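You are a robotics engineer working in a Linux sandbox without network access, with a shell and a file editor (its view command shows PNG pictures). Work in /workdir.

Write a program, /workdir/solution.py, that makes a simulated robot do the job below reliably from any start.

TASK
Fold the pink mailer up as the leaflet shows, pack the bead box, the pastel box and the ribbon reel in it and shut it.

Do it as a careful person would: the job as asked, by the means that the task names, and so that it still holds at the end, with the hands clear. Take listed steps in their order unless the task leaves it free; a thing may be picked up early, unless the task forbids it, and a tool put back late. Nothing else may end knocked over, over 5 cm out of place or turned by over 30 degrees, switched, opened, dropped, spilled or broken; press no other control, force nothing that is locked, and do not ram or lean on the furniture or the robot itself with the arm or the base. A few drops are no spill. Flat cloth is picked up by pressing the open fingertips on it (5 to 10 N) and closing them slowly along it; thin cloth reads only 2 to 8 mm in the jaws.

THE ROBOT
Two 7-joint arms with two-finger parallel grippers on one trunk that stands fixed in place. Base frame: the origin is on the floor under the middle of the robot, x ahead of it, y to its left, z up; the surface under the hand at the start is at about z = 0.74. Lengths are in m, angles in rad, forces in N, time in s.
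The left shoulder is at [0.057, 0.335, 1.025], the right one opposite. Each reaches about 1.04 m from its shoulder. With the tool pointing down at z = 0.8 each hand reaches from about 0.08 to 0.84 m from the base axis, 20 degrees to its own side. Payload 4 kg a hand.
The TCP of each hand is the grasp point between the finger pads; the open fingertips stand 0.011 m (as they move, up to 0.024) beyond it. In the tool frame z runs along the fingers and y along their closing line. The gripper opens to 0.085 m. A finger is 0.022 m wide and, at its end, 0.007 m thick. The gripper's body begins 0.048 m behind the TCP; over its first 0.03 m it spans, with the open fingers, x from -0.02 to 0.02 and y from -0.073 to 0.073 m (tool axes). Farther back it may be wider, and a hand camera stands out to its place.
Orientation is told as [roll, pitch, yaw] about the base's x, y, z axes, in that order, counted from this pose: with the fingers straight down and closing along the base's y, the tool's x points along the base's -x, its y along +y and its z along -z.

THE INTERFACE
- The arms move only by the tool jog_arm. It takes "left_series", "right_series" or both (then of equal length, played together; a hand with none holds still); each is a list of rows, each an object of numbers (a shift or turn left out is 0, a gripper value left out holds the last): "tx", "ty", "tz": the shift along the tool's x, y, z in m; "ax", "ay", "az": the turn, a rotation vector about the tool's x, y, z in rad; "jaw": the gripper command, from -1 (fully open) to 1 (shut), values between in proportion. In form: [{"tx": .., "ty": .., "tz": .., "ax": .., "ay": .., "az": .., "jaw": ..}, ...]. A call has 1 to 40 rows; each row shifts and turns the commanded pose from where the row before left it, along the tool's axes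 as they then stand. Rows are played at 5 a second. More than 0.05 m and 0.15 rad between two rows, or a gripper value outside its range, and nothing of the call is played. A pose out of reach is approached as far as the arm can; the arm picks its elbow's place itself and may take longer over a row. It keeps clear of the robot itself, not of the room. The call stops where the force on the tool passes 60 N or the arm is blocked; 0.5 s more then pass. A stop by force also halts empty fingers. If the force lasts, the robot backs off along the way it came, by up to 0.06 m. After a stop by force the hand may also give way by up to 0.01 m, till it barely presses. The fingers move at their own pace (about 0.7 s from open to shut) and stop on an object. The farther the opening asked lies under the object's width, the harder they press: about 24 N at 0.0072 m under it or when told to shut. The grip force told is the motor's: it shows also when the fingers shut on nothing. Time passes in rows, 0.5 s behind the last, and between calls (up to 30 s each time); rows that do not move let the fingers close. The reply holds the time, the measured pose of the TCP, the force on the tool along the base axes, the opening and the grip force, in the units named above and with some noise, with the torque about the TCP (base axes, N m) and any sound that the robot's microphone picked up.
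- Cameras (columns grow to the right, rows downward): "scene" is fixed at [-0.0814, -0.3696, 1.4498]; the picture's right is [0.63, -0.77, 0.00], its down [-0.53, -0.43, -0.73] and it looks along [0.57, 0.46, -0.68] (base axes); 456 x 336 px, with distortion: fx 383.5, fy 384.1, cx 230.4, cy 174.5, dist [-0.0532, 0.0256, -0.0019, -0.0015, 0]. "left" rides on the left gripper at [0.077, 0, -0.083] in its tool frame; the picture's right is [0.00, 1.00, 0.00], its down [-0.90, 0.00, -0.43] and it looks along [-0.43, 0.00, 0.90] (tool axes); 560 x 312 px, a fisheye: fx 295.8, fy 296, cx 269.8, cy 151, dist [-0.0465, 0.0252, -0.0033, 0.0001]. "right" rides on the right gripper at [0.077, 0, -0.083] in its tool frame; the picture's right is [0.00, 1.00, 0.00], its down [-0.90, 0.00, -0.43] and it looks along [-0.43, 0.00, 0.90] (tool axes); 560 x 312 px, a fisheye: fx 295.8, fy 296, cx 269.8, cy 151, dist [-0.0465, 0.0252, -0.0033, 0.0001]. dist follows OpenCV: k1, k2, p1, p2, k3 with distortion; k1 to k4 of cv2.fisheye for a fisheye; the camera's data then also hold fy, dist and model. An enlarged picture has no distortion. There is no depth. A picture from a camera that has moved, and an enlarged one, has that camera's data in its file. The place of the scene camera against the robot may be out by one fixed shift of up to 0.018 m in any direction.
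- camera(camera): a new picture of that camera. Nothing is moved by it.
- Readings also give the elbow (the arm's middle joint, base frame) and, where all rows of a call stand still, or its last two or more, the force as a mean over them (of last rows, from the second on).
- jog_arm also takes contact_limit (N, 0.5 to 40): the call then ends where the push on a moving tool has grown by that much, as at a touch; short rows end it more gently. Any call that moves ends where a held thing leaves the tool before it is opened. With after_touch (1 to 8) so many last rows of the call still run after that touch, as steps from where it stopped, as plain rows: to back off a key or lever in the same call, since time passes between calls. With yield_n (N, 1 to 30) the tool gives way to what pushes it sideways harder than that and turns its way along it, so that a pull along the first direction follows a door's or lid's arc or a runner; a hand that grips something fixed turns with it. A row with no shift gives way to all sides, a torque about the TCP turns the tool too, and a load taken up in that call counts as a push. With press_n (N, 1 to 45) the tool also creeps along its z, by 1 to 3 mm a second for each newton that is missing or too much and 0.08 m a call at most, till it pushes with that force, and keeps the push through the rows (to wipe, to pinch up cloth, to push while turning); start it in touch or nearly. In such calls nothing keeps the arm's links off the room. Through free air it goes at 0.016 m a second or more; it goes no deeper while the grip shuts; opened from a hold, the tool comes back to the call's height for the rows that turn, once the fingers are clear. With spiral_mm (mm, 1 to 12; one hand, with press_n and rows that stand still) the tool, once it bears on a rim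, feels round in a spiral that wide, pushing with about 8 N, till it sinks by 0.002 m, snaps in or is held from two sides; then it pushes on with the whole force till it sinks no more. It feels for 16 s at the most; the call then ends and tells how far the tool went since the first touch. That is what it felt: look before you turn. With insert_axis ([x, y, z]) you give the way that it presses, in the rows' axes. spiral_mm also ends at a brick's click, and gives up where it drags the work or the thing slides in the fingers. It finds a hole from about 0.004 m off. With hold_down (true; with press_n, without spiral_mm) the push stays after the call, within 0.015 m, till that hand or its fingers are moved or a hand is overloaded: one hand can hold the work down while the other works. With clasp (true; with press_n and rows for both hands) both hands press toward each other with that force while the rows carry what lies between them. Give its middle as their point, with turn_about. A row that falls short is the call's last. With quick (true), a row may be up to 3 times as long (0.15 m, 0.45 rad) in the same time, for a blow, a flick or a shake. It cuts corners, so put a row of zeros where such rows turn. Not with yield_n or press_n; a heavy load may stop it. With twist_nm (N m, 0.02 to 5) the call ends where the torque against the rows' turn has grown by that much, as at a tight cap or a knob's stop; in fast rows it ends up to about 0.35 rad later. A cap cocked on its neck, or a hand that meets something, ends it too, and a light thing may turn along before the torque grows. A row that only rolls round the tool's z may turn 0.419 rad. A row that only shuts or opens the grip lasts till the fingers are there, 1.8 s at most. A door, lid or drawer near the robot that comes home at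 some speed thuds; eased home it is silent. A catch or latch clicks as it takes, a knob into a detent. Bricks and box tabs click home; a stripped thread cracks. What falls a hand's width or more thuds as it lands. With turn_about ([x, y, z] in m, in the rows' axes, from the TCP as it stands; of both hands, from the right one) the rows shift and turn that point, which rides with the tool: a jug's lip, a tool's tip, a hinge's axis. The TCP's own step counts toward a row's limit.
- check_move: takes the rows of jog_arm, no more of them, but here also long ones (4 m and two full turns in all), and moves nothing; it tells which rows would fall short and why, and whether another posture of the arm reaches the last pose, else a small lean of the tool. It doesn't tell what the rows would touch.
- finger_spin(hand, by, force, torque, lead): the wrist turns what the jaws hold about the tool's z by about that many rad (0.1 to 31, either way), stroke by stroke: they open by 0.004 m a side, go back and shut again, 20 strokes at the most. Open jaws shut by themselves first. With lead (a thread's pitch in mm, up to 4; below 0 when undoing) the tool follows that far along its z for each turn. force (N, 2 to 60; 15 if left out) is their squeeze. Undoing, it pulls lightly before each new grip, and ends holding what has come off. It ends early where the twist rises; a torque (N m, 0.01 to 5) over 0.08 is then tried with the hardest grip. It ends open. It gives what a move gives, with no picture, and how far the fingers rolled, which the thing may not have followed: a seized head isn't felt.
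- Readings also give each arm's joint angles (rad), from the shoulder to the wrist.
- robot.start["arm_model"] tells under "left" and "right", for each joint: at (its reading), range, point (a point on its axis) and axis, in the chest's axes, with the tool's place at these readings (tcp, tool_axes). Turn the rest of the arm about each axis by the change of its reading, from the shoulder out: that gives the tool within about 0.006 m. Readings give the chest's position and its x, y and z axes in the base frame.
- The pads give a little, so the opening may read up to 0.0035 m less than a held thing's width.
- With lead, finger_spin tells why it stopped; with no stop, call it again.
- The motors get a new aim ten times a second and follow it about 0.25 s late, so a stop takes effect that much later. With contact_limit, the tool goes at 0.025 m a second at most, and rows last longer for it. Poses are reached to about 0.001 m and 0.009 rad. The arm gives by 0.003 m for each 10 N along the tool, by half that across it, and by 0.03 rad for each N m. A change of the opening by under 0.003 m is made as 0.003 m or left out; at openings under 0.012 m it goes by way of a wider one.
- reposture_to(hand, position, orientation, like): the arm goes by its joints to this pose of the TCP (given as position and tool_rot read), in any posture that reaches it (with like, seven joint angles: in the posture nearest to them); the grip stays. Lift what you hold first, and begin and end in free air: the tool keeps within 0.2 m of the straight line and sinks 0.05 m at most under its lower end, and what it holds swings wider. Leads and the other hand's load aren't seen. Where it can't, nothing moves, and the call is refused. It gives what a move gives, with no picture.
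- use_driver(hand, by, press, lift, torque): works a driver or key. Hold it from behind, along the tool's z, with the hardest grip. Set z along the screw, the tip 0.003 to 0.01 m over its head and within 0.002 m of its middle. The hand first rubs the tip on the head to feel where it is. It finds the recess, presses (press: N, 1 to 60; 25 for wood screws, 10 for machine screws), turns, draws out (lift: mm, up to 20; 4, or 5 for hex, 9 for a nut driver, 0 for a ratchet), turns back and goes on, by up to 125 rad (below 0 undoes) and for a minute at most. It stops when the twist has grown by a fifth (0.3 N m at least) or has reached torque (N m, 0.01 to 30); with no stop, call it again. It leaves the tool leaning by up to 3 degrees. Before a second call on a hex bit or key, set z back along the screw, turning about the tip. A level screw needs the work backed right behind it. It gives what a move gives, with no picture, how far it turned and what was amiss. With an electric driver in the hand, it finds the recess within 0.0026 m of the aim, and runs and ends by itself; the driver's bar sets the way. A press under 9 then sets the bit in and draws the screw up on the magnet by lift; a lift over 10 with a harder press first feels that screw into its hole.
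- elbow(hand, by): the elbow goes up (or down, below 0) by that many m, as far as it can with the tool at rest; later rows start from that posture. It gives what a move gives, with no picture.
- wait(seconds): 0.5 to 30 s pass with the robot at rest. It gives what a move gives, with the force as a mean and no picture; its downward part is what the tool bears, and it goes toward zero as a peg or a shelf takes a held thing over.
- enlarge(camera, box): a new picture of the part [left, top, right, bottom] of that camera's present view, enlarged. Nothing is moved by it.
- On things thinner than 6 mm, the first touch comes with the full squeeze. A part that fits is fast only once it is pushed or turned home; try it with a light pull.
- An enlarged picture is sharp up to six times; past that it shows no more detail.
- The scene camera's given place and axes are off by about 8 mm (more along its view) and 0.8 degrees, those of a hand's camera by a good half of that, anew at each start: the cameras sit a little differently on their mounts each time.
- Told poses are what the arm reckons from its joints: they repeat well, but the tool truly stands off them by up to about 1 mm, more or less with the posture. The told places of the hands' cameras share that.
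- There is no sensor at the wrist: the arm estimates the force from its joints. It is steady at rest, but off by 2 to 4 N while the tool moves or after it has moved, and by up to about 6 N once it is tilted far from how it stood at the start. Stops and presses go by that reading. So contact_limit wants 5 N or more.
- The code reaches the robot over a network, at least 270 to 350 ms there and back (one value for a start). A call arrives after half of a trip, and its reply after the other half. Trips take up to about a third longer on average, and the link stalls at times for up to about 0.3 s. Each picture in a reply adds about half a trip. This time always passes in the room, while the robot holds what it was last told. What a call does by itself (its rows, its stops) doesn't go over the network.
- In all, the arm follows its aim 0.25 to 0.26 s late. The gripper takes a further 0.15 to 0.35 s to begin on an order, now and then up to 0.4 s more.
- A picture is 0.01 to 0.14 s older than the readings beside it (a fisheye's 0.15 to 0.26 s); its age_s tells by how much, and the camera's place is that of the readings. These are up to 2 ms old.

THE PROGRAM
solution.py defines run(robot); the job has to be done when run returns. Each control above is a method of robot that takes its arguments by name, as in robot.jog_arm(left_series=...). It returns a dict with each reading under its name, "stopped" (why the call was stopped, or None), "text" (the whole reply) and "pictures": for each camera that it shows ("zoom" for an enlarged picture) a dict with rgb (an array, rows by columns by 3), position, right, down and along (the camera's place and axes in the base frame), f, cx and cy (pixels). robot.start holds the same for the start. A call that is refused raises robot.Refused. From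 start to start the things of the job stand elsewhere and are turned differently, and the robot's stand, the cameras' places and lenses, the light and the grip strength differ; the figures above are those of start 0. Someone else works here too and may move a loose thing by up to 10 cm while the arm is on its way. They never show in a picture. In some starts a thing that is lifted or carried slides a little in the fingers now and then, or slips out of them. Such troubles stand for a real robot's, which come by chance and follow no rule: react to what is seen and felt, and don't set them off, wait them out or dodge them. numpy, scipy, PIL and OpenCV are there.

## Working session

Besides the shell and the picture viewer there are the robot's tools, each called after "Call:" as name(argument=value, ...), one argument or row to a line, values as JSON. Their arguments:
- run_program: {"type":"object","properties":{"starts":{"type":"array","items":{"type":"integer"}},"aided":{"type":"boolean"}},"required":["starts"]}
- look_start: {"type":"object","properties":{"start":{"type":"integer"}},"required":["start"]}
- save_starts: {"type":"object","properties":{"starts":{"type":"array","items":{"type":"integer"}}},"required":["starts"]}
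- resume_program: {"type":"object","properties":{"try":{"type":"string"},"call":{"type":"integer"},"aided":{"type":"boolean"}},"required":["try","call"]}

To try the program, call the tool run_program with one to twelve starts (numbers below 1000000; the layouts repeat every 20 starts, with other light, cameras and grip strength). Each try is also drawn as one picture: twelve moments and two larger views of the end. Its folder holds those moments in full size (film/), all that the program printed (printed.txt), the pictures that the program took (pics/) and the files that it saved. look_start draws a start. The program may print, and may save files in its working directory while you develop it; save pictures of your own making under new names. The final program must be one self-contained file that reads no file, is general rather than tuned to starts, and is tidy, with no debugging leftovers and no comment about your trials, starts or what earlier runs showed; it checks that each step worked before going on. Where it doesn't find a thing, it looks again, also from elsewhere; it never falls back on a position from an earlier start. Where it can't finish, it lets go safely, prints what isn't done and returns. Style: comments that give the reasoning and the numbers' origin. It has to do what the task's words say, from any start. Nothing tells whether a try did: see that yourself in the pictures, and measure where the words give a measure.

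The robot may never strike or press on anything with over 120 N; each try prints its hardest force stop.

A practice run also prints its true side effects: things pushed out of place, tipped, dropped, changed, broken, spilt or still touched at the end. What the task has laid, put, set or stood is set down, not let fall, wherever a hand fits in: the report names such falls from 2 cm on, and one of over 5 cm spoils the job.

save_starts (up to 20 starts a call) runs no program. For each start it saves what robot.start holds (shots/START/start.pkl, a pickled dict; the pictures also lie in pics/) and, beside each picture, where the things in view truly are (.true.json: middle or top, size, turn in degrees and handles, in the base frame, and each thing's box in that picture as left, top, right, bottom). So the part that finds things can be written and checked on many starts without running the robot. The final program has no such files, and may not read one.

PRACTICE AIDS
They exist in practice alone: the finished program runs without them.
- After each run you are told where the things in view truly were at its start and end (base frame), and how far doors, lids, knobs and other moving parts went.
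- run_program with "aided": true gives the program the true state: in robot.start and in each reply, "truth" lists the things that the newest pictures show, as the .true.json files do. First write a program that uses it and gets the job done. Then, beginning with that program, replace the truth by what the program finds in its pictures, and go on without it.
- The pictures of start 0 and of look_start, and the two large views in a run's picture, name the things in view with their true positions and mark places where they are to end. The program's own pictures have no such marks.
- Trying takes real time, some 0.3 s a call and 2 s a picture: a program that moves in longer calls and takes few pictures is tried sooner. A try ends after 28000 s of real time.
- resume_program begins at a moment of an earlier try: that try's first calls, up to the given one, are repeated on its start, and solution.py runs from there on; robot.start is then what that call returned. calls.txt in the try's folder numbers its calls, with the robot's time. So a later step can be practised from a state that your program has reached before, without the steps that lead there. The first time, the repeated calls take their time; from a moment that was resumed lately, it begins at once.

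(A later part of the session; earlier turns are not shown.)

```bash
cd /workdir; ls; ls dev; cat dev/final.sh; wc -l src/*
```

```text
__pycache__
dev
log.txt
pics
runs
shots
solution.py
src
start0
a.png
b.png
b1.png
b2.png
b_see_036.py
bak038
bak045
bak047
bak051
bak053
bench.json
c_fold_033.py
c_fold_035.py
c_fold_036.py
cam.py
chk.py
colours.pkl
d1.py
d2.py
d3.py
d4.py
d5.py
d_job_035.py
d_job_036.py
e1.py
e10.py
e2.py
e3.py
e4.py
e5.py
e6.py
e7.py
e8.py
e9.py
fake.py
final.sh
final_v2.py
final_v3.py
final_v4.py
final_v5.py
flip.py
fuzz.py
geo.py
inside.pkl
inside.png
inside_039.png
inside_051.png
inside_053.png
inside_054.png
inside_all.png
kin.py
ld.py
leaf.png
lg.py
lib.py
lib0.py
m1.png
m1.py
m2.py
m3.py
m4.py
m5.py
m6.py
m7.py
m8.py
mk.sh
o450.png
off.py
reg.pkl
s406.pkl
scenes0.png
scenes1.png
src_v5
t1.py
t10.py
t11.py
t12.py
t13.py
t14.py
t15.py
t16.py
t17.py
t18.py
t19.py
t2.py
t20.py
t21.py
t22.py
t23.py
t24.py
t25.py
t26.py
t27.py
t28.py
t29.py
t3.py
t30.py
t31.py
t32.py
t33.py
t34.py
t35.py
t36.py
t37.py
t38.py
t39.py
t4.py
t40.py
t41.py
t466.png
t5.py
t6.py
t7.py
t8.py
t9.py
tile.png
tile.py
v1.py
wrap.py
#!/bin/bash
# builds the tidy single file
cd /workdir; cat src/[a-z]_*.py | grep -v '^\s*self\.note(' > solution.py; python3 -m py_compile solution.py; grep -n "note" solution.py
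  390 src/a_base.py
  441 src/b_see.py
  583 src/c_fold.py
  457 src/d_job.py
    4 src/z_run.py
 1875 total
```

```bash
cd /workdir; grep -n "def side_wall" src/c_fold.py; awk '/def side_wall/{f=1} f{print NR": "$0} /def wings|def ears/{if(f&&c++>0)exit}' src/c_fold.py | head -260
```

```text
312:    def side_wall(self):
312:     def side_wall(self):
313:         """Raises a side flap, rolls it over the ears and locks its two tabs in the floor's slots."""
314:         x = -8
315: 
316:         def face(outer, over, reach=40):
317:             """A point on the inner wall, when top and inner wall together are turned by over."""
318:             folds = {"left outer": outer, "left top": min(over, 90), "left inner": max(over - 90, 0)}
319:             return outer_face("left inner", x, INNER_Y + reach, folds)
320: 
321:         def astride(over, lean, slack, reach=40):
322:             """One finger on the inner wall, the other slack mm behind the outer wall."""
323:             point = face(90, over, reach)[0]
324:             gap = (OUTER_Y + 2 + slack - point[1]) / cos(lean)
325:             return with_point((0, -gap / 2, 0), point, 0, (0, lean), gap)
326: 
327:         def astride_shut(z, gap):
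328:             return pose(x, 90, z, gap=gap)
329: 
330:         def roll(angles, slack):
331:             """The jaws lag behind the hand, so they go step by step.
332: 
333:             The tabs would strike the floor short of their slots, so over the last 30 degrees the
334:             fingers rise and drag the inner wall up with them.
335:             """
336:             for a in angles:
337:                 reach = ramp(a, (95, 145, 175), (first_reach, 48, 32))
338:                 self.work(own=[astride(a, ramp(a, (95, 165), (20, 2)), slack, reach)] * 2, step=3)
339:                 # Tabs that stick on the floor keep the jaws only 8 mm wider than told.
340:                 if self.at("own")[6] > self.aim("own")[6] + 13:
341:                     raise Trouble("the inner wall is caught by its edge")
342: 
343:         def push_home():
344:             self.arms.feel(own, self.box.base(shifted(over_inner, z=-22), self.side), 15)
345:             self.note("pressed")
346:             if self.at("own")[6] > CARD / 2:
347:                 raise Trouble("the flap has sprung up between the fingers")
348:             self.let_go("own", 60)
349: 
350:         # The 14 mm thick fingertips push 2 mm inside of the inner wall, or the outer one would bear them.
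351:         over_inner = pose(x, OUTER_Y - (INNER_Y - TOP_Y) - 2, RIM + 11)
352:         grip = swung(PINCH, vec(-WALL_X, 0, 0), (0, -1, 0), 3)
353:         own = self.hand("own")
354:         flap = [own + part for part in (" outer", " top", " inner")]
355:         self.pinch_front()
356:         if self.box.folds["back"] != 90:
357:             self.raise_back_wall()
358:         # From above, the three creases' sum is seen better than any one of them.
359:         curled = sum(self.box.folds[name] for name in flap) > 80
360:         # A curled flap leans out against the outer finger, which brings its free edge 10 mm nearer to the inner one.
361:         first_reach = 30 if curled else 40
362:         if not curled:
363:             # The mailer is tipped by its front wall, and put down with the flap on a finger.
364:             under = pose(x, 192, 27, 15, (0, 56))
365:             self.go(own=[shifted(under, y=55, z=60), shifted(under, y=55)])
366:             self.work(other=[swung(grip, vec(0, -OUTER_Y, 0), (1, 0, 0), 15)])
367:             self.work(own=[under])
368:             self.work(other=[grip])
369:             self.note("under")
370:             # Set down as it was taken up, the mailer pushes back with a few newtons only.
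371:             if self.arms.force[self.hand("other")][2] > 12:
372:                 raise Trouble("the front wall has turned in the fingers")
373:             self.work(own=[touching(*face(a, 0), 15 - a / 6, (0, ramp(a, (30, 60, 90), (56, 52, 40)))) for a in range(30, 91, 10)], step=15)
374:             self.work(own=[touching(*face(90, a), 0, (0, 40 - a / 4)) for a in (10, 20, 30, 40)], step=8)
375:             self.work(own=[astride(55, 26, 8)] * 3 + [astride(a, 22, s) for a, s in ((65, 10), (75, 9), (85, 6), (95, 2))], step=6)
376:         else:
377:             # A flap that has sprung open again is scooped up. The jaws stay wide open and leaning
378:             # till the outer wall stands, so that the upper finger comes down on the inner wall's face.
379:             def behind_wall(y, z, lean=60, gap=85):
380:                 return with_point((0, gap / 2, 0), (x, y, z), 0, (0, lean), gap)
381: 
382:             self.go(own=[behind_wall(200, 110), behind_wall(200, 62), behind_wall(153, 34)])
383:             self.work(other=[grip], own=[behind_wall(128, 37), behind_wall(110, 47), behind_wall(98, 51)], step=8)
384:             self.work(own=[behind_wall(100, 50, 50, 55)] * 2 + [astride(95, 22, 2, first_reach)], step=6)
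385:         self.note("95")
386:         for attempt in range(6):
387:             if attempt:
388:                 # The tabs have stuck on the floor. The squeeze has bent the inner crease, so
389:                 # after a little spring back the wall's top lies steeper and the tabs ride higher.
390:                 roll(range(165, 134, -10), 3)
391:             roll(range(145 if attempt else 105, 176, 10), 0.5)
392:             self.work(own=[astride_shut(z, 0) for z in (33, 34, 35, 36, 37)], step=3)
393:             # Two walls with the ears between them are three layers of card.
394:             layers = self.at("own")[6] / CARD
395:             self.note("shut gap %.1f" % self.at("own")[6])
396:             if layers < 2.4:
397:                 raise Trouble("the two walls are not both between the fingers")
398:             if layers < 3.7:
399:                 break
400:         # Shut, they drag the tabs down into the slots; a push from above on the inner wall drives them home.
401:         self.work(own=[astride_shut(28, 0)], step=2)
402:         self.work(own=[astride_shut(19, 0)], step=2)
403:         self.work(own=[astride_shut(18, 13)] * 3 + [astride_shut(12, 13)], step=2)
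404:         self.go(own=[astride_shut(12, 30)] * 3 + [astride_shut(80, 30)] + [over_inner] * 3)
405:         self.note("eased")
406:         push_home()
407:         # Each tab clicks as it locks, which may also have been when a troubled attempt let go of it.
408:         self.clicks[own] += self.arms.heard.count("click")
409:         self.arms.heard = ""
410:         self.box.folds.update(dict.fromkeys(flap, 90))
411:         locked = self.clicks[own] >= 2
412:         if locked:
413:             self.box.folds.update({"front": 90, "back": 90, own + " front ear": 90, own + " back ear": 90})
414:         self.unpinch()
415:         # Only the lock pulls the back wall quite upright, and till then its ear may prop the top up.
416:         if locked:
417:             self.go(own=[over_inner])
418:             push_home()
419: 
420:     def take(self, good, grip):
421:         """Grips a good and lifts it just over the others. The pose is in the base frame."""
422:         hand, width = self.hand("own"), grip[6]
423:         wide = min(width + 24, 85)
424:         opened = withdrawn(grip, tip_length(width) - tip_length(wide), wide)
425:         self.arms.travel({hand: [shifted(opened, z=45)] * 2 + [shifted(opened, z=22)]})
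426:         if self.arms.feel(hand, opened, 8):
427:             raise Trouble("a finger came down on something")
428:         # The grip is at its hardest from 7.2 mm under the width; the pads give by up to 3.5 mm.
429:         self.arms.play({hand: [shifted(grip, gap=width - 9)] * 3})
430:         self.note("gripped %.1f" % self.arms.at[hand][6])
431:         if abs(self.arms.at[hand][6] - width) > 4.5:
432:             raise Trouble("the %s is not square between the fingers" % good.name)
433:         self.arms.holding[hand] = width - 6
434:         good.place = None
435:         self.arms.travel({hand: [shifted(grip, z=32 - good.raised, gap=width - 9)]})
436: 
437:     def set_down(self, down, play):
438:         """Lowers a held good till it touches, and opens by play mm a side. The pose is in the base frame."""
439:         hand = self.hand("own")
440:         if not self.arms.feel(hand, shifted(down, z=-7)):
441:             raise Trouble("nothing was felt under what was to be set down")
442:         self.note("set down %.1f" % (self.arms.at[hand][2] - down[2]))
443:         del self.arms.holding[hand]
444:         loose = shifted(self.arms.at[hand], z=1.5, gap=down[6] + 9 + 2 * play)
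445:         self.arms.travel({hand: [loose] * 3 + [withdrawn(loose, 28)]})
446: 
447:     def round_the_lid(self, hand, p):
448:         """The way from a pose (base frame) to beside the box, clear of its walls and of the lid's wings.
449: 
450:         The wings reach out to y = 135, and a leaning hand with its camera needs 145 mm to turn round.
451:         """
452:         side = SIDE[hand]
453:         out = 280 - (p[1] - self.box.y) * side
454:         return [shifted(p, y=max(out, 0) * side), shifted(p, x=self.box.x - 20 - p[0], y=out * side)]
455: 
456:     def in_berth(self, good):
457:         """The pose in which a held good stands on the floor, in the frame of the side being worked on."""
458:         level = good.grip(good.berth, CARD, 0, good.lean, good.width - 9)
459:         down = swung(level, vec(*good.berth, CARD), (1, 0, 0), good.tilt)
460:         return mirrored(shifted(down, z=good.width / 2 * abs(sin(good.tilt))), self.side)
461: 
462:     def way_in(self, good):
463:         """The way of a held good to just over its berth: low over the table, and high only across the wall."""
464:         down, hand = self.in_berth(good), self.hand("own")
465: 
466:         def carried(x, y, z):
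467:             return pose(x, y, z, 0, (good.lean, 0), down[6])
468: 
469:         way = [self.box.local(p, self.side) for p in self.round_the_lid(hand, self.arms.aim[hand])]
470:         return way + [carried(*way[-1][:2], 42), carried(-15, 170, 42), carried(-15, 150, 95), carried(-15, 70, 95),
471:                       shifted(down, x=-8, z=80), shifted(down, x=-2, z=42)]
472: 
473:     def put_in(self, good):
474:         """Sets a good down in its berth, and leaves the mailer away from the lid."""
475:         self.set_down(self.box.base(self.in_berth(good), self.side), 4)
476:         good.packed = True
477:         self.go(own=[shifted(self.aim("own"), x=-15, z=75), pose(-40, 60, 170)])
478: 
479:     def tuck(self):
480:         """Takes the tuck flap from the side and turns it about its crease, which spares the lid's own.
481: 
482:         It is left at 55 degrees: still stiff enough to press on the front wall and hold the lid shut.
483:         """
484:         crease = vec(WALL_X, 0, CARD / 2 + TUCK_X - WALL_X)
485: 
486:         def rolled(a):
487:             return swung(pose(WALL_X, 55, crease[2] + 25, 270, (0, 82)), crease, (0, -1, 0), a)
488: 
489:         wide = shifted(rolled(0), x=8, gap=70)
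490:         self.go(own=[pose(20, 220, 220, 270, (0, 45), 70), shifted(wide, y=90), wide])
491:         self.work(own=[shifted(wide, gap=0)] * 4 + [rolled(0)])
492:         self.note("tuck gripped %.1f" % self.at("own")[6])
493:         self.work(own=[rolled(a) for a in range(10, 111, 10)])
494:         self.work(own=[rolled(a) for a in range(100, 54, -15)])
495:         opened = shifted(rolled(55), gap=40)
496:         self.go(own=[opened] * 3 + [shifted(opened, y=130)])
497:         self.box.folds["tuck"] = 55
498: 
499:     def wing(self):
500:         """Bends a wing of the upright lid as far as it goes.
501: 
502:         It has to rest at 88 degrees or more, or it will land on the side wall's top.
503:         """
504:         def push(a):
505:             point, normal = outer_face("left wing", LID_X + 40, WING_Y + 35, {"back": 90, "left wing": a})
506:             return touching(point, normal, 10, ramp(a, (0, 45, 90, 165), ((18, 62), (0, 62), (-15, 60), (-24, 56))))
507: 
508:         first = push(-35)
509:         self.go(own=[pose(30, 230, 170, 10, (0, 55)), shifted(first, y=50, z=10), first])
510:         self.work(own=[push(a) for a in range(-15, 166, 20)] + [push(177)], step=12)
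511:         self.arms.wait(6)
512:         self.note("wing in")
513:         self.go(own=[push(a) for a in (145, 125, 105, 80)] + [shifted(push(80), y=60, z=20)])
514:         self.box.folds[self.hand("own") + " wing"] = 92
515: 
516:     def lower_lid(self):
517:         """Pushes the lid down till it is 36 degrees open; tells whether the wings went in between the walls."""
518:         def push(opening):
519:             return touching(*lid_face("lid", -25, opening, y=-40), 10, ramp(opening, (35, 90), ((15, 35), (30, 48))))
520: 
521:         self.go(other=[BEFORE, shifted(STEADY, x=-20, y=-50, z=60), shifted(STEADY, y=-10, z=15), STEADY],
522:                 own=[pose(70, 200, 200, 10, (20, 40)), shifted(push(102), x=15, y=170), shifted(push(102), x=15), push(102)])
523:         self.hold("other", 16)
524:         way = self.ways({"own": [push(a) for a in range(90, 35, -9)]})
525:         # A fresh lid that is stopped on the way has a wing on a wall's top.
526:         caught = self.arms.play(way, step=12, contact_limit=14) and not self.bent(LID_OVER_HANDLE, "lid")
527:         self.note("lid 36 caught %s" % bool(caught))
528:         if caught:
529:             self.go(own=[push(102), shifted(push(102), x=15, y=170), pose(30, 230, 200, 10, (10, 40))])
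530:             self.let_go("other", 60)
531:             self.box.folds["lid"] = 12
532:             return False
533:         self.go(own=[push(50), push(62), push(72), shifted(push(72), x=10, y=40, z=55)])
534:         return True
535: 
536:     def tuck_in(self):
537:         """Shuts the lid with its tuck flap inside the front wall.
538: 
539:         The open jaws come down over the crease between the two like a V-block: the rear finger
540:         lowers the lid while the front one bends the flap. The flap's edge reaches the rim when
541:         the lid is 27 degrees open, and passes inside it only if bent to 104 degrees by then.
542:         """
543:         gap = 62
544: 
545:         def vee(opening, tuck):
546:             front = lid_face("tuck", 28, opening, tuck)[0]
547:             along = optimize.brentq(lambda s: np.linalg.norm(lid_face("lid", -s, opening)[0] - front) - gap, 0, 110)
548:             rear = lid_face("lid", -along, opening)[0]
549:             return pose(*(front + rear) / 2, 90, (np.degrees(np.arctan2(front[2] - rear[2], rear[0] - front[0])), 0), gap)
550: 
551:         def last(opening):
552:             """Wide open, so that the rear finger alone presses and the front one passes outside the wall."""
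553:             return with_point((0, -42.5, 0), lid_face("lid", -gap - 2, opening)[0], 90, (6, 0), 85)
554: 
555:         self.go(own=[pose(0, 45, 195, 90, (22, 0), gap)])
556:         # The front finger would push the mailer away, so the other hand goes behind the back wall.
557:         backstop = touching(vec(WALL_X + CARD / 2 + 0.5, -2, 48), vec(1, 0, 0), 0, (26, -58))
558:         beside = [shifted(backstop, x=-10, y=-145, z=35), shifted(backstop, x=12, y=-115, z=10), shifted(backstop, x=8)]
559:         self.go(other=[shifted(STEADY, z=3), withdrawn(STEADY, 70)] + beside + [backstop])
560:         self.work(own=[vee(a, t) for a, t in ((54, 64), (46, 80), (40, 98), (35, 115))], step=10)
561:         self.note("vee 35")
562:         self.work(own=[vee(a, 115) for a in (29, 23, 18)], step=5)
563:         self.note("vee 18")
564:         self.work(own=[last(9)] * 3, step=5)
565:         self.note("last 9")
566:         self.work(own=[last(a) for a in (4, 0, -3)], step=5)
567:         self.note("down")
568:         self.arms.wait(4)
569:         self.let_go("own", 70)
570:         self.go(other=beside[::-1] + [shifted(beside[0], y=-30, z=60)])
571:         self.box.folds.update({"lid": 87, "tuck": 90, "left wing": 90, "right wing": 90})
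```

```bash
cd /workdir; bash dev/final.sh; cp solution.py dev/final_v6.py; wc -l solution.py; python3 -m pyflakes solution.py 2>/dev/null | head; tail -5 solution.py; grep -n "open(\|pickle\|truth" solution.py
```

```text
878:    """The hands' work on the mailer. Each move notes in box.folds what it expects to have done."""
1843 solution.py
                self.retire(*HANDS)


def run(robot):
    Job(robot).do()
```

Call:
run_program(
  starts=[500,501,502,503,504,505,506,507,508,509,510,511],
)

```text
start 500: the program ran to its end; ended at 823 s after 384 calls; force stops 0; side effects: none; picture: runs/061_start500/film.png
truly, at the start (base frame, m): pink mailer middle [0.395, 0.078, 0.741], turned -73.0 degrees; bead box middle [0.291, -0.147, 0.749], turned -56.0 degrees; pink mailer inside top [0.399, 0.08, 0.743], turned -73.0 degrees; pastel box middle [0.413, 0.37, 0.748], turned -97.0 degrees; ribbon reel middle [0.409, -0.231, 0.749], turned 136.0 degrees; pink mailer left lid wing middle [0.535, 0.232, 0.741], turned to 0.0 degrees (shut 90.0, open 0.0); pink mailer left back ear middle [0.445, 0.216, 0.741], turned to 0.0 degrees (shut 90.0, open 0.0); pink mailer lid middle [0.566, 0.132, 0.741], turned to -0.0 degrees (shut 90.0, open 0.0); pink mailer back wall middle [0.481, 0.105, 0.741], turned to -0.0 degrees (shut 90.0, open 0.0); pink mailer left outer wall middle [0.358, 0.198, 0.741], turned to -0.0 degrees (shut 90.0, open 0.0); pink mailer left wall top middle [0.347, 0.231, 0.741], turned to 0.0 degrees (shut 90.0, open 0.0); pink mailer left inner wall middle [0.337, 0.264, 0.741], turned to 0.0 degrees (shut 90.0, open 0.0); pink mailer right inner wall middle [0.453, -0.107, 0.741], turned to 0.0 degrees (shut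 90.0, open 0.0); pink mailer right wall top middle [0.442, -0.074, 0.741], turned to 0.0 degrees (shut 90.0, open 0.0); pink mailer right outer wall middle [0.432, -0.041, 0.741], turned to -0.0 degrees (shut 90.0, open 0.0); pink mailer tuck flap middle [0.647, 0.157, 0.741], turned to -0.0 degrees (shut 90.0, open 0.0)
truly, at the end (base frame, m): pink mailer left wall top middle [0.462, 0.096, 0.804], turned to 92.7 degrees (shut 90.0, open 0.0); pink mailer right wall top middle [0.461, -0.085, 0.804], turned to 92.4 degrees (shut 90.0, open 0.0); pink mailer left outer wall middle [0.462, 0.099, 0.773], turned to 89.6 degrees (shut 90.0, open 0.0); pink mailer right outer wall middle [0.461, -0.088, 0.773], turned to 89.6 degrees (shut 90.0, open 0.0); pink mailer left front ear middle [0.429, 0.096, 0.772], turned to 89.5 degrees (shut 90.0, open 0.0); pink mailer left inner wall middle [0.462, 0.092, 0.773], turned to 86.7 degrees (shut 90.0, open 0.0); pink mailer right lid wing middle [0.462, -0.075, 0.779], turned to 94.5 degrees (shut 90.0, open 0.0); pink mailer right inner wall middle [0.462, -0.081, 0.773], turned to 87.0 degrees (shut 90.0, open 0.0); pink mailer lid middle [0.462, 0.005, 0.802], turned to 91.2 degrees (shut 90.0, open 0.0); pink mailer front wall middle [0.402, 0.005, 0.773], turned to 89.2 degrees (shut 90.0, open 0.0); pink mailer tuck flap middle [0.405, 0.005, 0.772], turned to 88.4 degrees (shut 90.0, open 0.0); pink mailer back wall middle [0.52, 0.005, 0.773], turned to 91.1 degrees (shut 90.0, open 0.0); owl wing middle [0.488, -0.515, 0.745], turned -76.0 degrees; owl beak middle [0.596, -0.531, 0.745], turned -55.0 degrees; mailer leaflet middle [0.787, 0.02, 0.873], turned -90.0 degrees; owl belly middle [0.448, -0.615,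 0.745], turned -114.0 degrees
truly, parts that move: pink mailer left lid wing turns from 90 (shut) to 0 (open) degrees: 0 at the start, 0 to 163.8 on the way, 96.3 at the end; pink mailer left back ear turns from 90 (shut) to 0 (open) degrees: 0 at the start, -47.5 to 158.2 on the way, 89.5 at the end; pink mailer lid turns from 90 (shut) to 0 (open) degrees: -0 at the start, -3.7 to 91.2 on the way, 91.2 at the end; pink mailer back wall turns from 90 (shut) to 0 (open) degrees: -0 at the start, -0 to 153.2 on the way, 91.1 at the end; pink mailer left outer wall turns from 90 (shut) to 0 (open) degrees: -0 at the start, -0 to 90.4 on the way, 89.6 at the end; pink mailer left wall top turns from 90 (shut) to 0 (open) degrees: 0 at the start, 0 to 99.7 on the way, 92.7 at the end; pink mailer left inner wall turns from 90 (shut) to 0 (open) degrees: 0 at the start, 0 to 110.1 on the way, 86.7 at the end; pink mailer right inner wall turns from 90 (shut) to 0 (open) degrees: 0 at the start, 0 to 109.2 on the way, 87 at the end
The mailer is folded, packed and shut.

start 501: the program ran to its end; ended at 836 s after 396 calls; force stops 0; side effects: none; picture: runs/061_start501/film.png
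truly, at the start (base frame, m): pink mailer middle [0.341, 0.018, 0.741], turned -92.0 degrees; bead box middle [0.488, -0.244, 0.749], turned -156.0 degrees; pink mailer inside top [0.345, 0.018, 0.743], turned -92.0 degrees; pastel box middle [0.445, 0.274, 0.748], turned -97.0 degrees; ribbon reel middle [0.58, -0.181, 0.749], turned 131.0 degrees; pink mailer right lid wing middle [0.519, -0.092, 0.741], turned to 0.0 degrees (shut 90.0, open 0.0); pink mailer right back ear middle [0.427, -0.101, 0.741], turned to 0.0 degrees (shut 90.0, open 0.0); pink mailer right inner wall middle [0.336, -0.176, 0.741], turned to 0.0 degrees (shut 90.0, open 0.0); pink mailer right wall top middle [0.337, -0.142, 0.741], turned to 0.0 degrees (shut 90.0, open 0.0); pink mailer right outer wall middle [0.338, -0.107, 0.741], turned to -0.0 degrees (shut 90.0, open 0.0); pink mailer left back ear middle [0.434, 0.132, 0.741], turned to 0.0 degrees (shut 90.0, open 0.0); pink mailer left wall top middle [0.346, 0.178, 0.741], turned to 0.0 degrees (shut 90.0, open 0.0); pink mailer left outer wall middle [0.345, 0.143, 0.741], turned to -0.0 degrees (shut 90.0, open 0.0); pink mailer left inner wall middle [0.347, 0.212, 0.741], turned to 0.0 degrees (shut 90.0, open 0.0); pink mailer left lid wing middle [0.524, 0.118, 0.741], turned to 0.0 degrees (shut 90.0, open 0.0); pink mailer lid middle [0.521, 0.013, 0.741], turned to -0.0 degrees (shut 90.0, open 0.0)
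truly, at the end (base frame, m): pink mailer right wall top middle [0.464, -0.065, 0.804], turned to 92.3 degrees (shut 90.0, open 0.0); pink mailer left wall top middle [0.465, 0.115, 0.804], turned to 93.0 degrees (shut 90.0, open 0.0); pink mailer right outer wall middle [0.464, -0.069, 0.773], turned to 89.6 degrees (shut 90.0, open 0.0); pink mailer left outer wall middle [0.465, 0.118, 0.773], turned to 89.6 degrees (shut 90.0, open 0.0); pink mailer left front ear middle [0.432, 0.115, 0.772], turned to 89.5 degrees (shut 90.0, open 0.0); pink mailer right inner wall middle [0.465, -0.062, 0.773], turned to 87.1 degrees (shut 90.0, open 0.0); pink mailer right lid wing middle [0.465, -0.055, 0.779], turned to 95.4 degrees (shut 90.0, open 0.0); pink mailer left inner wall middle [0.465, 0.111, 0.773], turned to 86.4 degrees (shut 90.0, open 0.0); pink mailer lid middle [0.465, 0.025, 0.802], turned to 91.1 degrees (shut 90.0, open 0.0); pink mailer front wall middle [0.405, 0.025, 0.773], turned to 89.2 degrees (shut 90.0, open 0.0); pink mailer tuck flap middle [0.408, 0.025, 0.772], turned to 88.5 degrees (shut 90.0, open 0.0); pink mailer back wall middle [0.523, 0.025, 0.773], turned to 91.2 degrees (shut 90.0, open 0.0); owl wing middle [0.538, -0.465, 0.745], turned -76.0 degrees; owl beak middle [0.646, -0.481, 0.745], turned -55.0 degrees; mailer leaflet middle [0.827, 0.044, 0.873], turned -89.0 degrees
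truly, parts that move: pink mailer right lid wing turns from 90 (shut) to 0 (open) degrees: 0 at the start, 0 to 162.1 on the way, 95.4 at the end; pink mailer right back ear turns from 90 (shut) to 0 (open) degrees: 0 at the start, -44 to 158.1 on the way, 89.5 at the end; pink mailer right inner wall turns from 90 (shut) to 0 (open) degrees: 0 at the start, 0 to 110 on the way, 87.1 at the end; pink mailer right wall top turns from 90 (shut) to 0 (open) degrees: 0 at the start, 0 to 99.1 on the way, 92.3 at the end; pink mailer right outer wall turns from 90 (shut) to 0 (open) degrees: -0 at the start, -0.1 to 90.4 on the way, 89.6 at the end; pink mailer left back ear turns from 90 (shut) to 0 (open) degrees: 0 at the start, -44 to 158.3 on the way, 89.5 at the end; pink mailer left wall top turns from 90 (shut) to 0 (open) degrees: 0 at the start, 0 to 99.7 on the way, 93 at the end; pink mailer left outer wall turns from 90 (shut) to 0 (open) degrees: -0 at the start, -0 to 90.4 on the way, 89.6 at the end
Trouble with packing the ribbon reel: the right hand has lost its hold.
The mailer is folded, packed and shut.

start 502: the program ran to its end; ended at 782 s after 369 calls; force stops 0; side effects: none; picture: runs/061_start502/film.png
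truly, at the start (base frame, m): pink mailer middle [0.412, -0.026, 0.741], turned -113.0 degrees; bead box middle [0.517, -0.326, 0.749], turned 83.0 degrees; pink mailer inside top [0.416, -0.028, 0.743], turned -113.0 degrees; pastel box middle [0.51, 0.293, 0.748], turned 12.0 degrees; ribbon reel middle [0.436, -0.28, 0.749], turned -162.0 degrees; pink mailer left inner wall middle [0.486, 0.153, 0.741], turned to 0.0 degrees (shut 90.0, open 0.0); pink mailer left wall top middle [0.473, 0.121, 0.741], turned to 0.0 degrees (shut 90.0, open 0.0); pink mailer left back ear middle [0.539, 0.047, 0.741], turned to 0.0 degrees (shut 90.0, open 0.0); pink mailer left outer wall middle [0.46, 0.089, 0.741], turned to -0.0 degrees (shut 90.0, open 0.0); pink mailer left lid wing middle [0.619, 0.002, 0.741], turned to 0.0 degrees (shut 90.0, open 0.0); pink mailer left front ear middle [0.374, 0.115, 0.741], turned to -0.0 degrees (shut 90.0, open 0.0); pink mailer back wall middle [0.496, -0.061, 0.741], turned to -0.0 degrees (shut 90.0, open 0.0); pink mailer lid middle [0.578, -0.095, 0.741], turned to -0.0 degrees (shut 90.0, open 0.0); pink mailer front wall middle [0.329, 0.008, 0.741], turned to 0.0 degrees (shut 90.0, open 0.0); pink mailer right lid wing middle [0.538, -0.193, 0.741], turned to 0.0 degrees (shut 90.0, open 0.0); pink mailer right back ear middle [0.45, -0.168, 0.741], turned to 0.0 degrees (shut 90.0, open 0.0)
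truly, at the end (base frame, m): pink mailer right wall top middle [0.458, -0.095, 0.804], turned to 92.1 degrees (shut 90.0, open 0.0); pink mailer left wall top middle [0.463, 0.085, 0.804], turned to 91.5 degrees (shut 90.0, open 0.0); pink mailer right outer wall middle [0.457, -0.098, 0.773], turned to 89.6 degrees (shut 90.0, open 0.0); pink mailer left outer wall middle [0.463, 0.089, 0.773], turned to 89.6 degrees (shut 90.0, open 0.0); pink mailer left front ear middle [0.429, 0.086, 0.772], turned to 89.5 degrees (shut 90.0, open 0.0); pink mailer right inner wall middle [0.458, -0.091, 0.773], turned to 87.2 degrees (shut 90.0, open 0.0); pink mailer right lid wing middle [0.458, -0.084, 0.779], turned to 96.5 degrees (shut 90.0, open 0.0); pink mailer left inner wall middle [0.463, 0.082, 0.773], turned to 87.9 degrees (shut 90.0, open 0.0); pink mailer lid middle [0.46, -0.005, 0.802], turned to 91.2 degrees (shut 90.0, open 0.0); pink mailer front wall middle [0.401, -0.003, 0.773], turned to 89.2 degrees (shut 90.0, open 0.0); pink mailer tuck flap middle [0.404, -0.003, 0.772], turned to 88.4 degrees (shut 90.0, open 0.0); pink mailer back wall middle [0.518, -0.006, 0.773], turned to 91.1 degrees (shut 90.0, open 0.0); owl wing middle [0.538, -0.515, 0.745], turned -76.0 degrees; owl beak middle [0.646, -0.531, 0.745], turned -55.0 degrees
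truly, parts that move: pink mailer left inner wall turns from 90 (shut) to 0 (open) degrees: 0 at the start, 0 to 110.1 on the way, 87.9 at the end; pink mailer left wall top turns from 90 (shut) to 0 (open) degrees: 0 at the start, -0.1 to 98.4 on the way, 91.5 at the end; pink mailer left back ear turns from 90 (shut) to 0 (open) degrees: 0 at the start, -48.8 to 158.3 on the way, 89.5 at the end; pink mailer left outer wall turns from 90 (shut) to 0 (open) degrees: -0 at the start, -0 to 90.4 on the way, 89.6 at the end; pink mailer left lid wing turns from 90 (shut) to 0 (open) degrees: 0 at the start, 0 to 159.6 on the way, 93.7 at the end; pink mailer left front ear turns from 90 (shut) to 0 (open) degrees: -0 at the start, -7.9 to 164.3 on the way, 89.5 at the end; pink mailer back wall turns from 90 (shut) to 0 (open) degrees: -0 at the start, -0 to 153.6 on the way, 91.1 at the end; pink mailer lid turns from 90 (shut) to 0 (open) degrees: -0 at the start, -3.7 to 91.2 on the way, 91.2 at the end
The mailer is folded, packed and shut.

start 503: the program ran to its end; ended at 797 s after 373 calls; force stops 0; side effects: none; picture: runs/061_start503/film.png
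truly, at the start (base frame, m): pink mailer middle [0.367, -0.047, 0.741], turned -91.0 degrees; bead box middle [0.429, -0.339, 0.749], turned -127.0 degrees; pink mailer inside top [0.371, -0.047, 0.743], turned -91.0 degrees; pastel box middle [0.508, 0.242, 0.748], turned 124.0 degrees; ribbon reel middle [0.54, -0.253, 0.749], turned -97.0 degrees; pink mailer left back ear middle [0.458, 0.067, 0.741], turned to 0.0 degrees (shut 90.0, open 0.0); pink mailer left wall top middle [0.37, 0.113, 0.741], turned to 0.0 degrees (shut 90.0, open 0.0); pink mailer left inner wall middle [0.371, 0.147, 0.741], turned to 0.0 degrees (shut 90.0, open 0.0); pink mailer left outer wall middle [0.369, 0.078, 0.741], turned to -0.0 degrees (shut 90.0, open 0.0); pink mailer left lid wing middle [0.549, 0.055, 0.741], turned to 0.0 degrees (shut 90.0, open 0.0); pink mailer right inner wall middle [0.363, -0.241, 0.741], turned to 0.0 degrees (shut 90.0, open 0.0); pink mailer right wall top middle [0.364, -0.207, 0.741], turned to 0.0 degrees (shut 90.0, open 0.0); pink mailer right back ear middle [0.454, -0.165, 0.741], turned to 0.0 degrees (shut 90.0, open 0.0); pink mailer left front ear middle [0.28, 0.071, 0.741], turned to -0.0 degrees (shut 90.0, open 0.0); pink mailer back wall middle [0.458, -0.049, 0.741], turned to -0.0 degrees (shut 90.0, open 0.0); pink mailer right outer wall middle [0.365, -0.172, 0.741], turned to -0.0 degrees (shut 90.0, open 0.0)
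truly, at the end (base frame, m): pink mailer right wall top middle [0.468, -0.084, 0.804], turned to 92.1 degrees (shut 90.0, open 0.0); pink mailer left wall top middle [0.471, 0.097, 0.804], turned to 92.4 degrees (shut 90.0, open 0.0); pink mailer left outer wall middle [0.471, 0.1, 0.773], turned to 89.6 degrees (shut 90.0, open 0.0); pink mailer right outer wall middle [0.468, -0.087, 0.773], turned to 89.6 degrees (shut 90.0, open 0.0); pink mailer left front ear middle [0.438, 0.097, 0.772], turned to 89.5 degrees (shut 90.0, open 0.0); pink mailer left inner wall middle [0.471, 0.093, 0.773], turned to 86.9 degrees (shut 90.0, open 0.0); pink mailer right inner wall middle [0.468, -0.08, 0.773], turned to 87.2 degrees (shut 90.0, open 0.0); pink mailer right lid wing middle [0.469, -0.073, 0.779], turned to 95.2 degrees (shut 90.0, open 0.0); pink mailer lid middle [0.47, 0.006, 0.802], turned to 91.2 degrees (shut 90.0, open 0.0); pink mailer front wall middle [0.41, 0.007, 0.773], turned to 89.3 degrees (shut 90.0, open 0.0); pink mailer tuck flap middle [0.413, 0.007, 0.772], turned to 88.4 degrees (shut 90.0, open 0.0); pink mailer back wall middle [0.528, 0.006, 0.773], turned to 91.1 degrees (shut 90.0, open 0.0); mailer leaflet middle [0.777, -0.053, 0.873], turned -92.0 degrees; owl wing middle [0.488, -0.565, 0.745], turned -76.0 degrees; teal t-shirt middle [0.434, 0.611, 0.763], its own corners (two of the hem, then the upper outer ends) [[0.353, 0.569, 0.742], [0.436, 0.531, 0.755], [0.51, 0.541, 0.751], [0.373, 0.7, 0.741]], the middle of its top edge [0.545, 0.608, 0.754], 24% lying open; owl beak middle [0.596, -0.581, 0.745], turned -55.0 degrees
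truly, parts that move: pink mailer left back ear turns from 90 (shut) to 0 (open) degrees: 0 at the start, -52.5 to 159.1 on the way, 89.5 at the end; pink mailer left wall top turns from 90 (shut) to 0 (open) degrees: 0 at the start, 0 to 99 on the way, 92.4 at the end; pink mailer left inner wall turns from 90 (shut) to 0 (open) degrees: 0 at the start, 0 to 110.6 on the way, 86.9 at the end; pink mailer left outer wall turns from 90 (shut) to 0 (open) degrees: -0 at the start, -0 to 90.4 on the way, 89.6 at the end; pink mailer left lid wing turns from 90 (shut) to 0 (open) degrees: 0 at the start, 0 to 163.6 on the way, 96.4 at the end; pink mailer right inner wall turns from 90 (shut) to 0 (open) degrees: 0 at the start, 0 to 109.5 on the way, 87.2 at the end; pink mailer right wall top turns from 90 (shut) to 0 (open) degrees: 0 at the start, 0 to 99.2 on the way, 92.1 at the end; pink mailer right back ear turns from 90 (shut) to 0 (open) degrees: 0 at the start, -52.5 to 158 on the way, 89.5 at the end
The mailer is folded, packed and shut.

start 504: the program ran to its end; ended at 836 s after 374 calls; force stops 0; side effects: none; picture: runs/061_start504/film.png
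truly, at the start (base frame, m): pink mailer middle [0.444, -0.015, 0.741], turned -67.0 degrees; bead box middle [0.739, -0.185, 0.749], turned -23.0 degrees; pink mailer inside top [0.448, -0.014, 0.743], turned -67.0 degrees; pastel box middle [0.543, 0.345, 0.748], turned -25.0 degrees; ribbon reel middle [0.619, -0.251, 0.749], turned 66.0 degrees; pink mailer right inner wall middle [0.521, -0.194, 0.741], turned to 0.0 degrees (shut 90.0, open 0.0); pink mailer right wall top middle [0.508, -0.162, 0.741], turned to 0.0 degrees (shut 90.0, open 0.0); pink mailer right outer wall middle [0.494, -0.13, 0.741], turned to -0.0 degrees (shut 90.0, open 0.0); pink mailer right back ear middle [0.572, -0.087, 0.741], turned to 0.0 degrees (shut 90.0, open 0.0); pink mailer right front ear middle [0.408, -0.157, 0.741], turned to -0.0 degrees (shut 90.0, open 0.0); pink mailer left back ear middle [0.48, 0.127, 0.741], turned to 0.0 degrees (shut 90.0, open 0.0); pink mailer left lid wing middle [0.568, 0.153, 0.741], turned to 0.0 degrees (shut 90.0, open 0.0); pink mailer right lid wing middle [0.651, -0.041, 0.741], turned to 0.0 degrees (shut 90.0, open 0.0); pink mailer back wall middle [0.528, 0.021, 0.741], turned to -0.0 degrees (shut 90.0, open 0.0); pink mailer left wall top middle [0.381, 0.131, 0.741], turned to 0.0 degrees (shut 90.0, open 0.0); pink mailer left inner wall middle [0.367, 0.163, 0.741], turned to 0.0 degrees (shut 90.0, open 0.0)
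truly, at the end (base frame, m): pink mailer right wall top middle [0.474, -0.088, 0.805], turned to 90.3 degrees (shut 90.0, open 0.0); pink mailer left wall top middle [0.48, 0.092, 0.804], turned to 92.3 degrees (shut 90.0, open 0.0); pink mailer right outer wall middle [0.474, -0.092, 0.773], turned to 89.6 degrees (shut 90.0, open 0.0); pink mailer left outer wall middle [0.48, 0.095, 0.773], turned to 89.6 degrees (shut 90.0, open 0.0); pink mailer left front ear middle [0.447, 0.093, 0.772], turned to 89.5 degrees (shut 90.0, open 0.0); pink mailer right lid wing middle [0.475, -0.078, 0.78], turned to 94.8 degrees (shut 90.0, open 0.0); pink mailer right inner wall middle [0.475, -0.085, 0.773], turned to 89.1 degrees (shut 90.0, open 0.0); pink mailer left inner wall middle [0.48, 0.088, 0.773], turned to 87.1 degrees (shut 90.0, open 0.0); pink mailer lid middle [0.477, 0.002, 0.803], turned to 90.4 degrees (shut 90.0, open 0.0); pink mailer tuck flap middle [0.421, 0.003, 0.773], turned to 89.2 degrees (shut 90.0, open 0.0); pink mailer front wall middle [0.418, 0.004, 0.773], turned to 89.2 degrees (shut 90.0, open 0.0); pink mailer back wall middle [0.535, 0.0, 0.773], turned to 91.2 degrees (shut 90.0, open 0.0); owl wing middle [0.588, -0.465, 0.745], turned -76.0 degrees; owl belly middle [0.548, -0.565, 0.745], turned -114.0 degrees; owl beak middle [0.696, -0.481, 0.745], turned -55.0 degrees
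truly, parts that move: pink mailer right inner wall turns from 90 (shut) to 0 (open) degrees: 0 at the start, 0 to 109.2 on the way, 89.1 at the end; pink mailer right wall top turns from 90 (shut) to 0 (open) degrees: 0 at the start, 0 to 99.2 on the way, 90.3 at the end; pink mailer right outer wall turns from 90 (shut) to 0 (open) degrees: -0 at the start, -0.1 to 90.4 on the way, 89.6 at the end; pink mailer right back ear turns from 90 (shut) to 0 (open) degrees: 0 at the start, -46.1 to 158.4 on the way, 89.5 at the end; pink mailer right front ear turns from 90 (shut) to 0 (open) degrees: -0 at the start, -6.5 to 164.4 on the way, 89.5 at the end; pink mailer left back ear turns from 90 (shut) to 0 (open) degrees: 0 at the start, -46.1 to 156.8 on the way, 89.5 at the end; pink mailer left lid wing turns from 90 (shut) to 0 (open) degrees: 0 at the start, 0 to 161.6 on the way, 95 at the end; pink mailer right lid wing turns from 90 (shut) to 0 (open) degrees: 0 at the start, 0 to 161 on the way, 94.8 at the end
The mailer is folded, packed and shut.

start 505: the program ran to its end; ended at 793 s after 370 calls; force stops 0; side effects: none; picture: runs/061_start505/film.png
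truly, at the start (base frame, m): pink mailer middle [0.408, -0.083, 0.741], turned -93.0 degrees; bead box middle [0.591, -0.332, 0.749], turned -98.0 degrees; pink mailer inside top [0.412, -0.083, 0.743], turned -93.0 degrees; pastel box middle [0.553, 0.197, 0.748], turned -132.0 degrees; ribbon reel middle [0.49, -0.357, 0.749], turned 153.0 degrees; pink mailer left outer wall middle [0.415, 0.042, 0.741], turned to -0.0 degrees (shut 90.0, open 0.0); pink mailer left back ear middle [0.503, 0.028, 0.741], turned to 0.0 degrees (shut 90.0, open 0.0); pink mailer left wall top middle [0.417, 0.077, 0.741], turned to 0.0 degrees (shut 90.0, open 0.0); pink mailer left inner wall middle [0.419, 0.111, 0.741], turned to 0.0 degrees (shut 90.0, open 0.0); pink mailer right inner wall middle [0.396, -0.276, 0.741], turned to 0.0 degrees (shut 90.0, open 0.0); pink mailer right wall top middle [0.398, -0.242, 0.741], turned to 0.0 degrees (shut 90.0, open 0.0); pink mailer right back ear middle [0.49, -0.204, 0.741], turned to 0.0 degrees (shut 90.0, open 0.0); pink mailer right outer wall middle [0.4, -0.207, 0.741], turned to -0.0 degrees (shut 90.0, open 0.0); pink mailer left front ear middle [0.325, 0.039, 0.741], turned to -0.0 degrees (shut 90.0, open 0.0); pink mailer back wall middle [0.498, -0.088, 0.741], turned to -0.0 degrees (shut 90.0, open 0.0); pink mailer left lid wing middle [0.594, 0.012, 0.741], turned to 0.0 degrees (shut 90.0, open 0.0)
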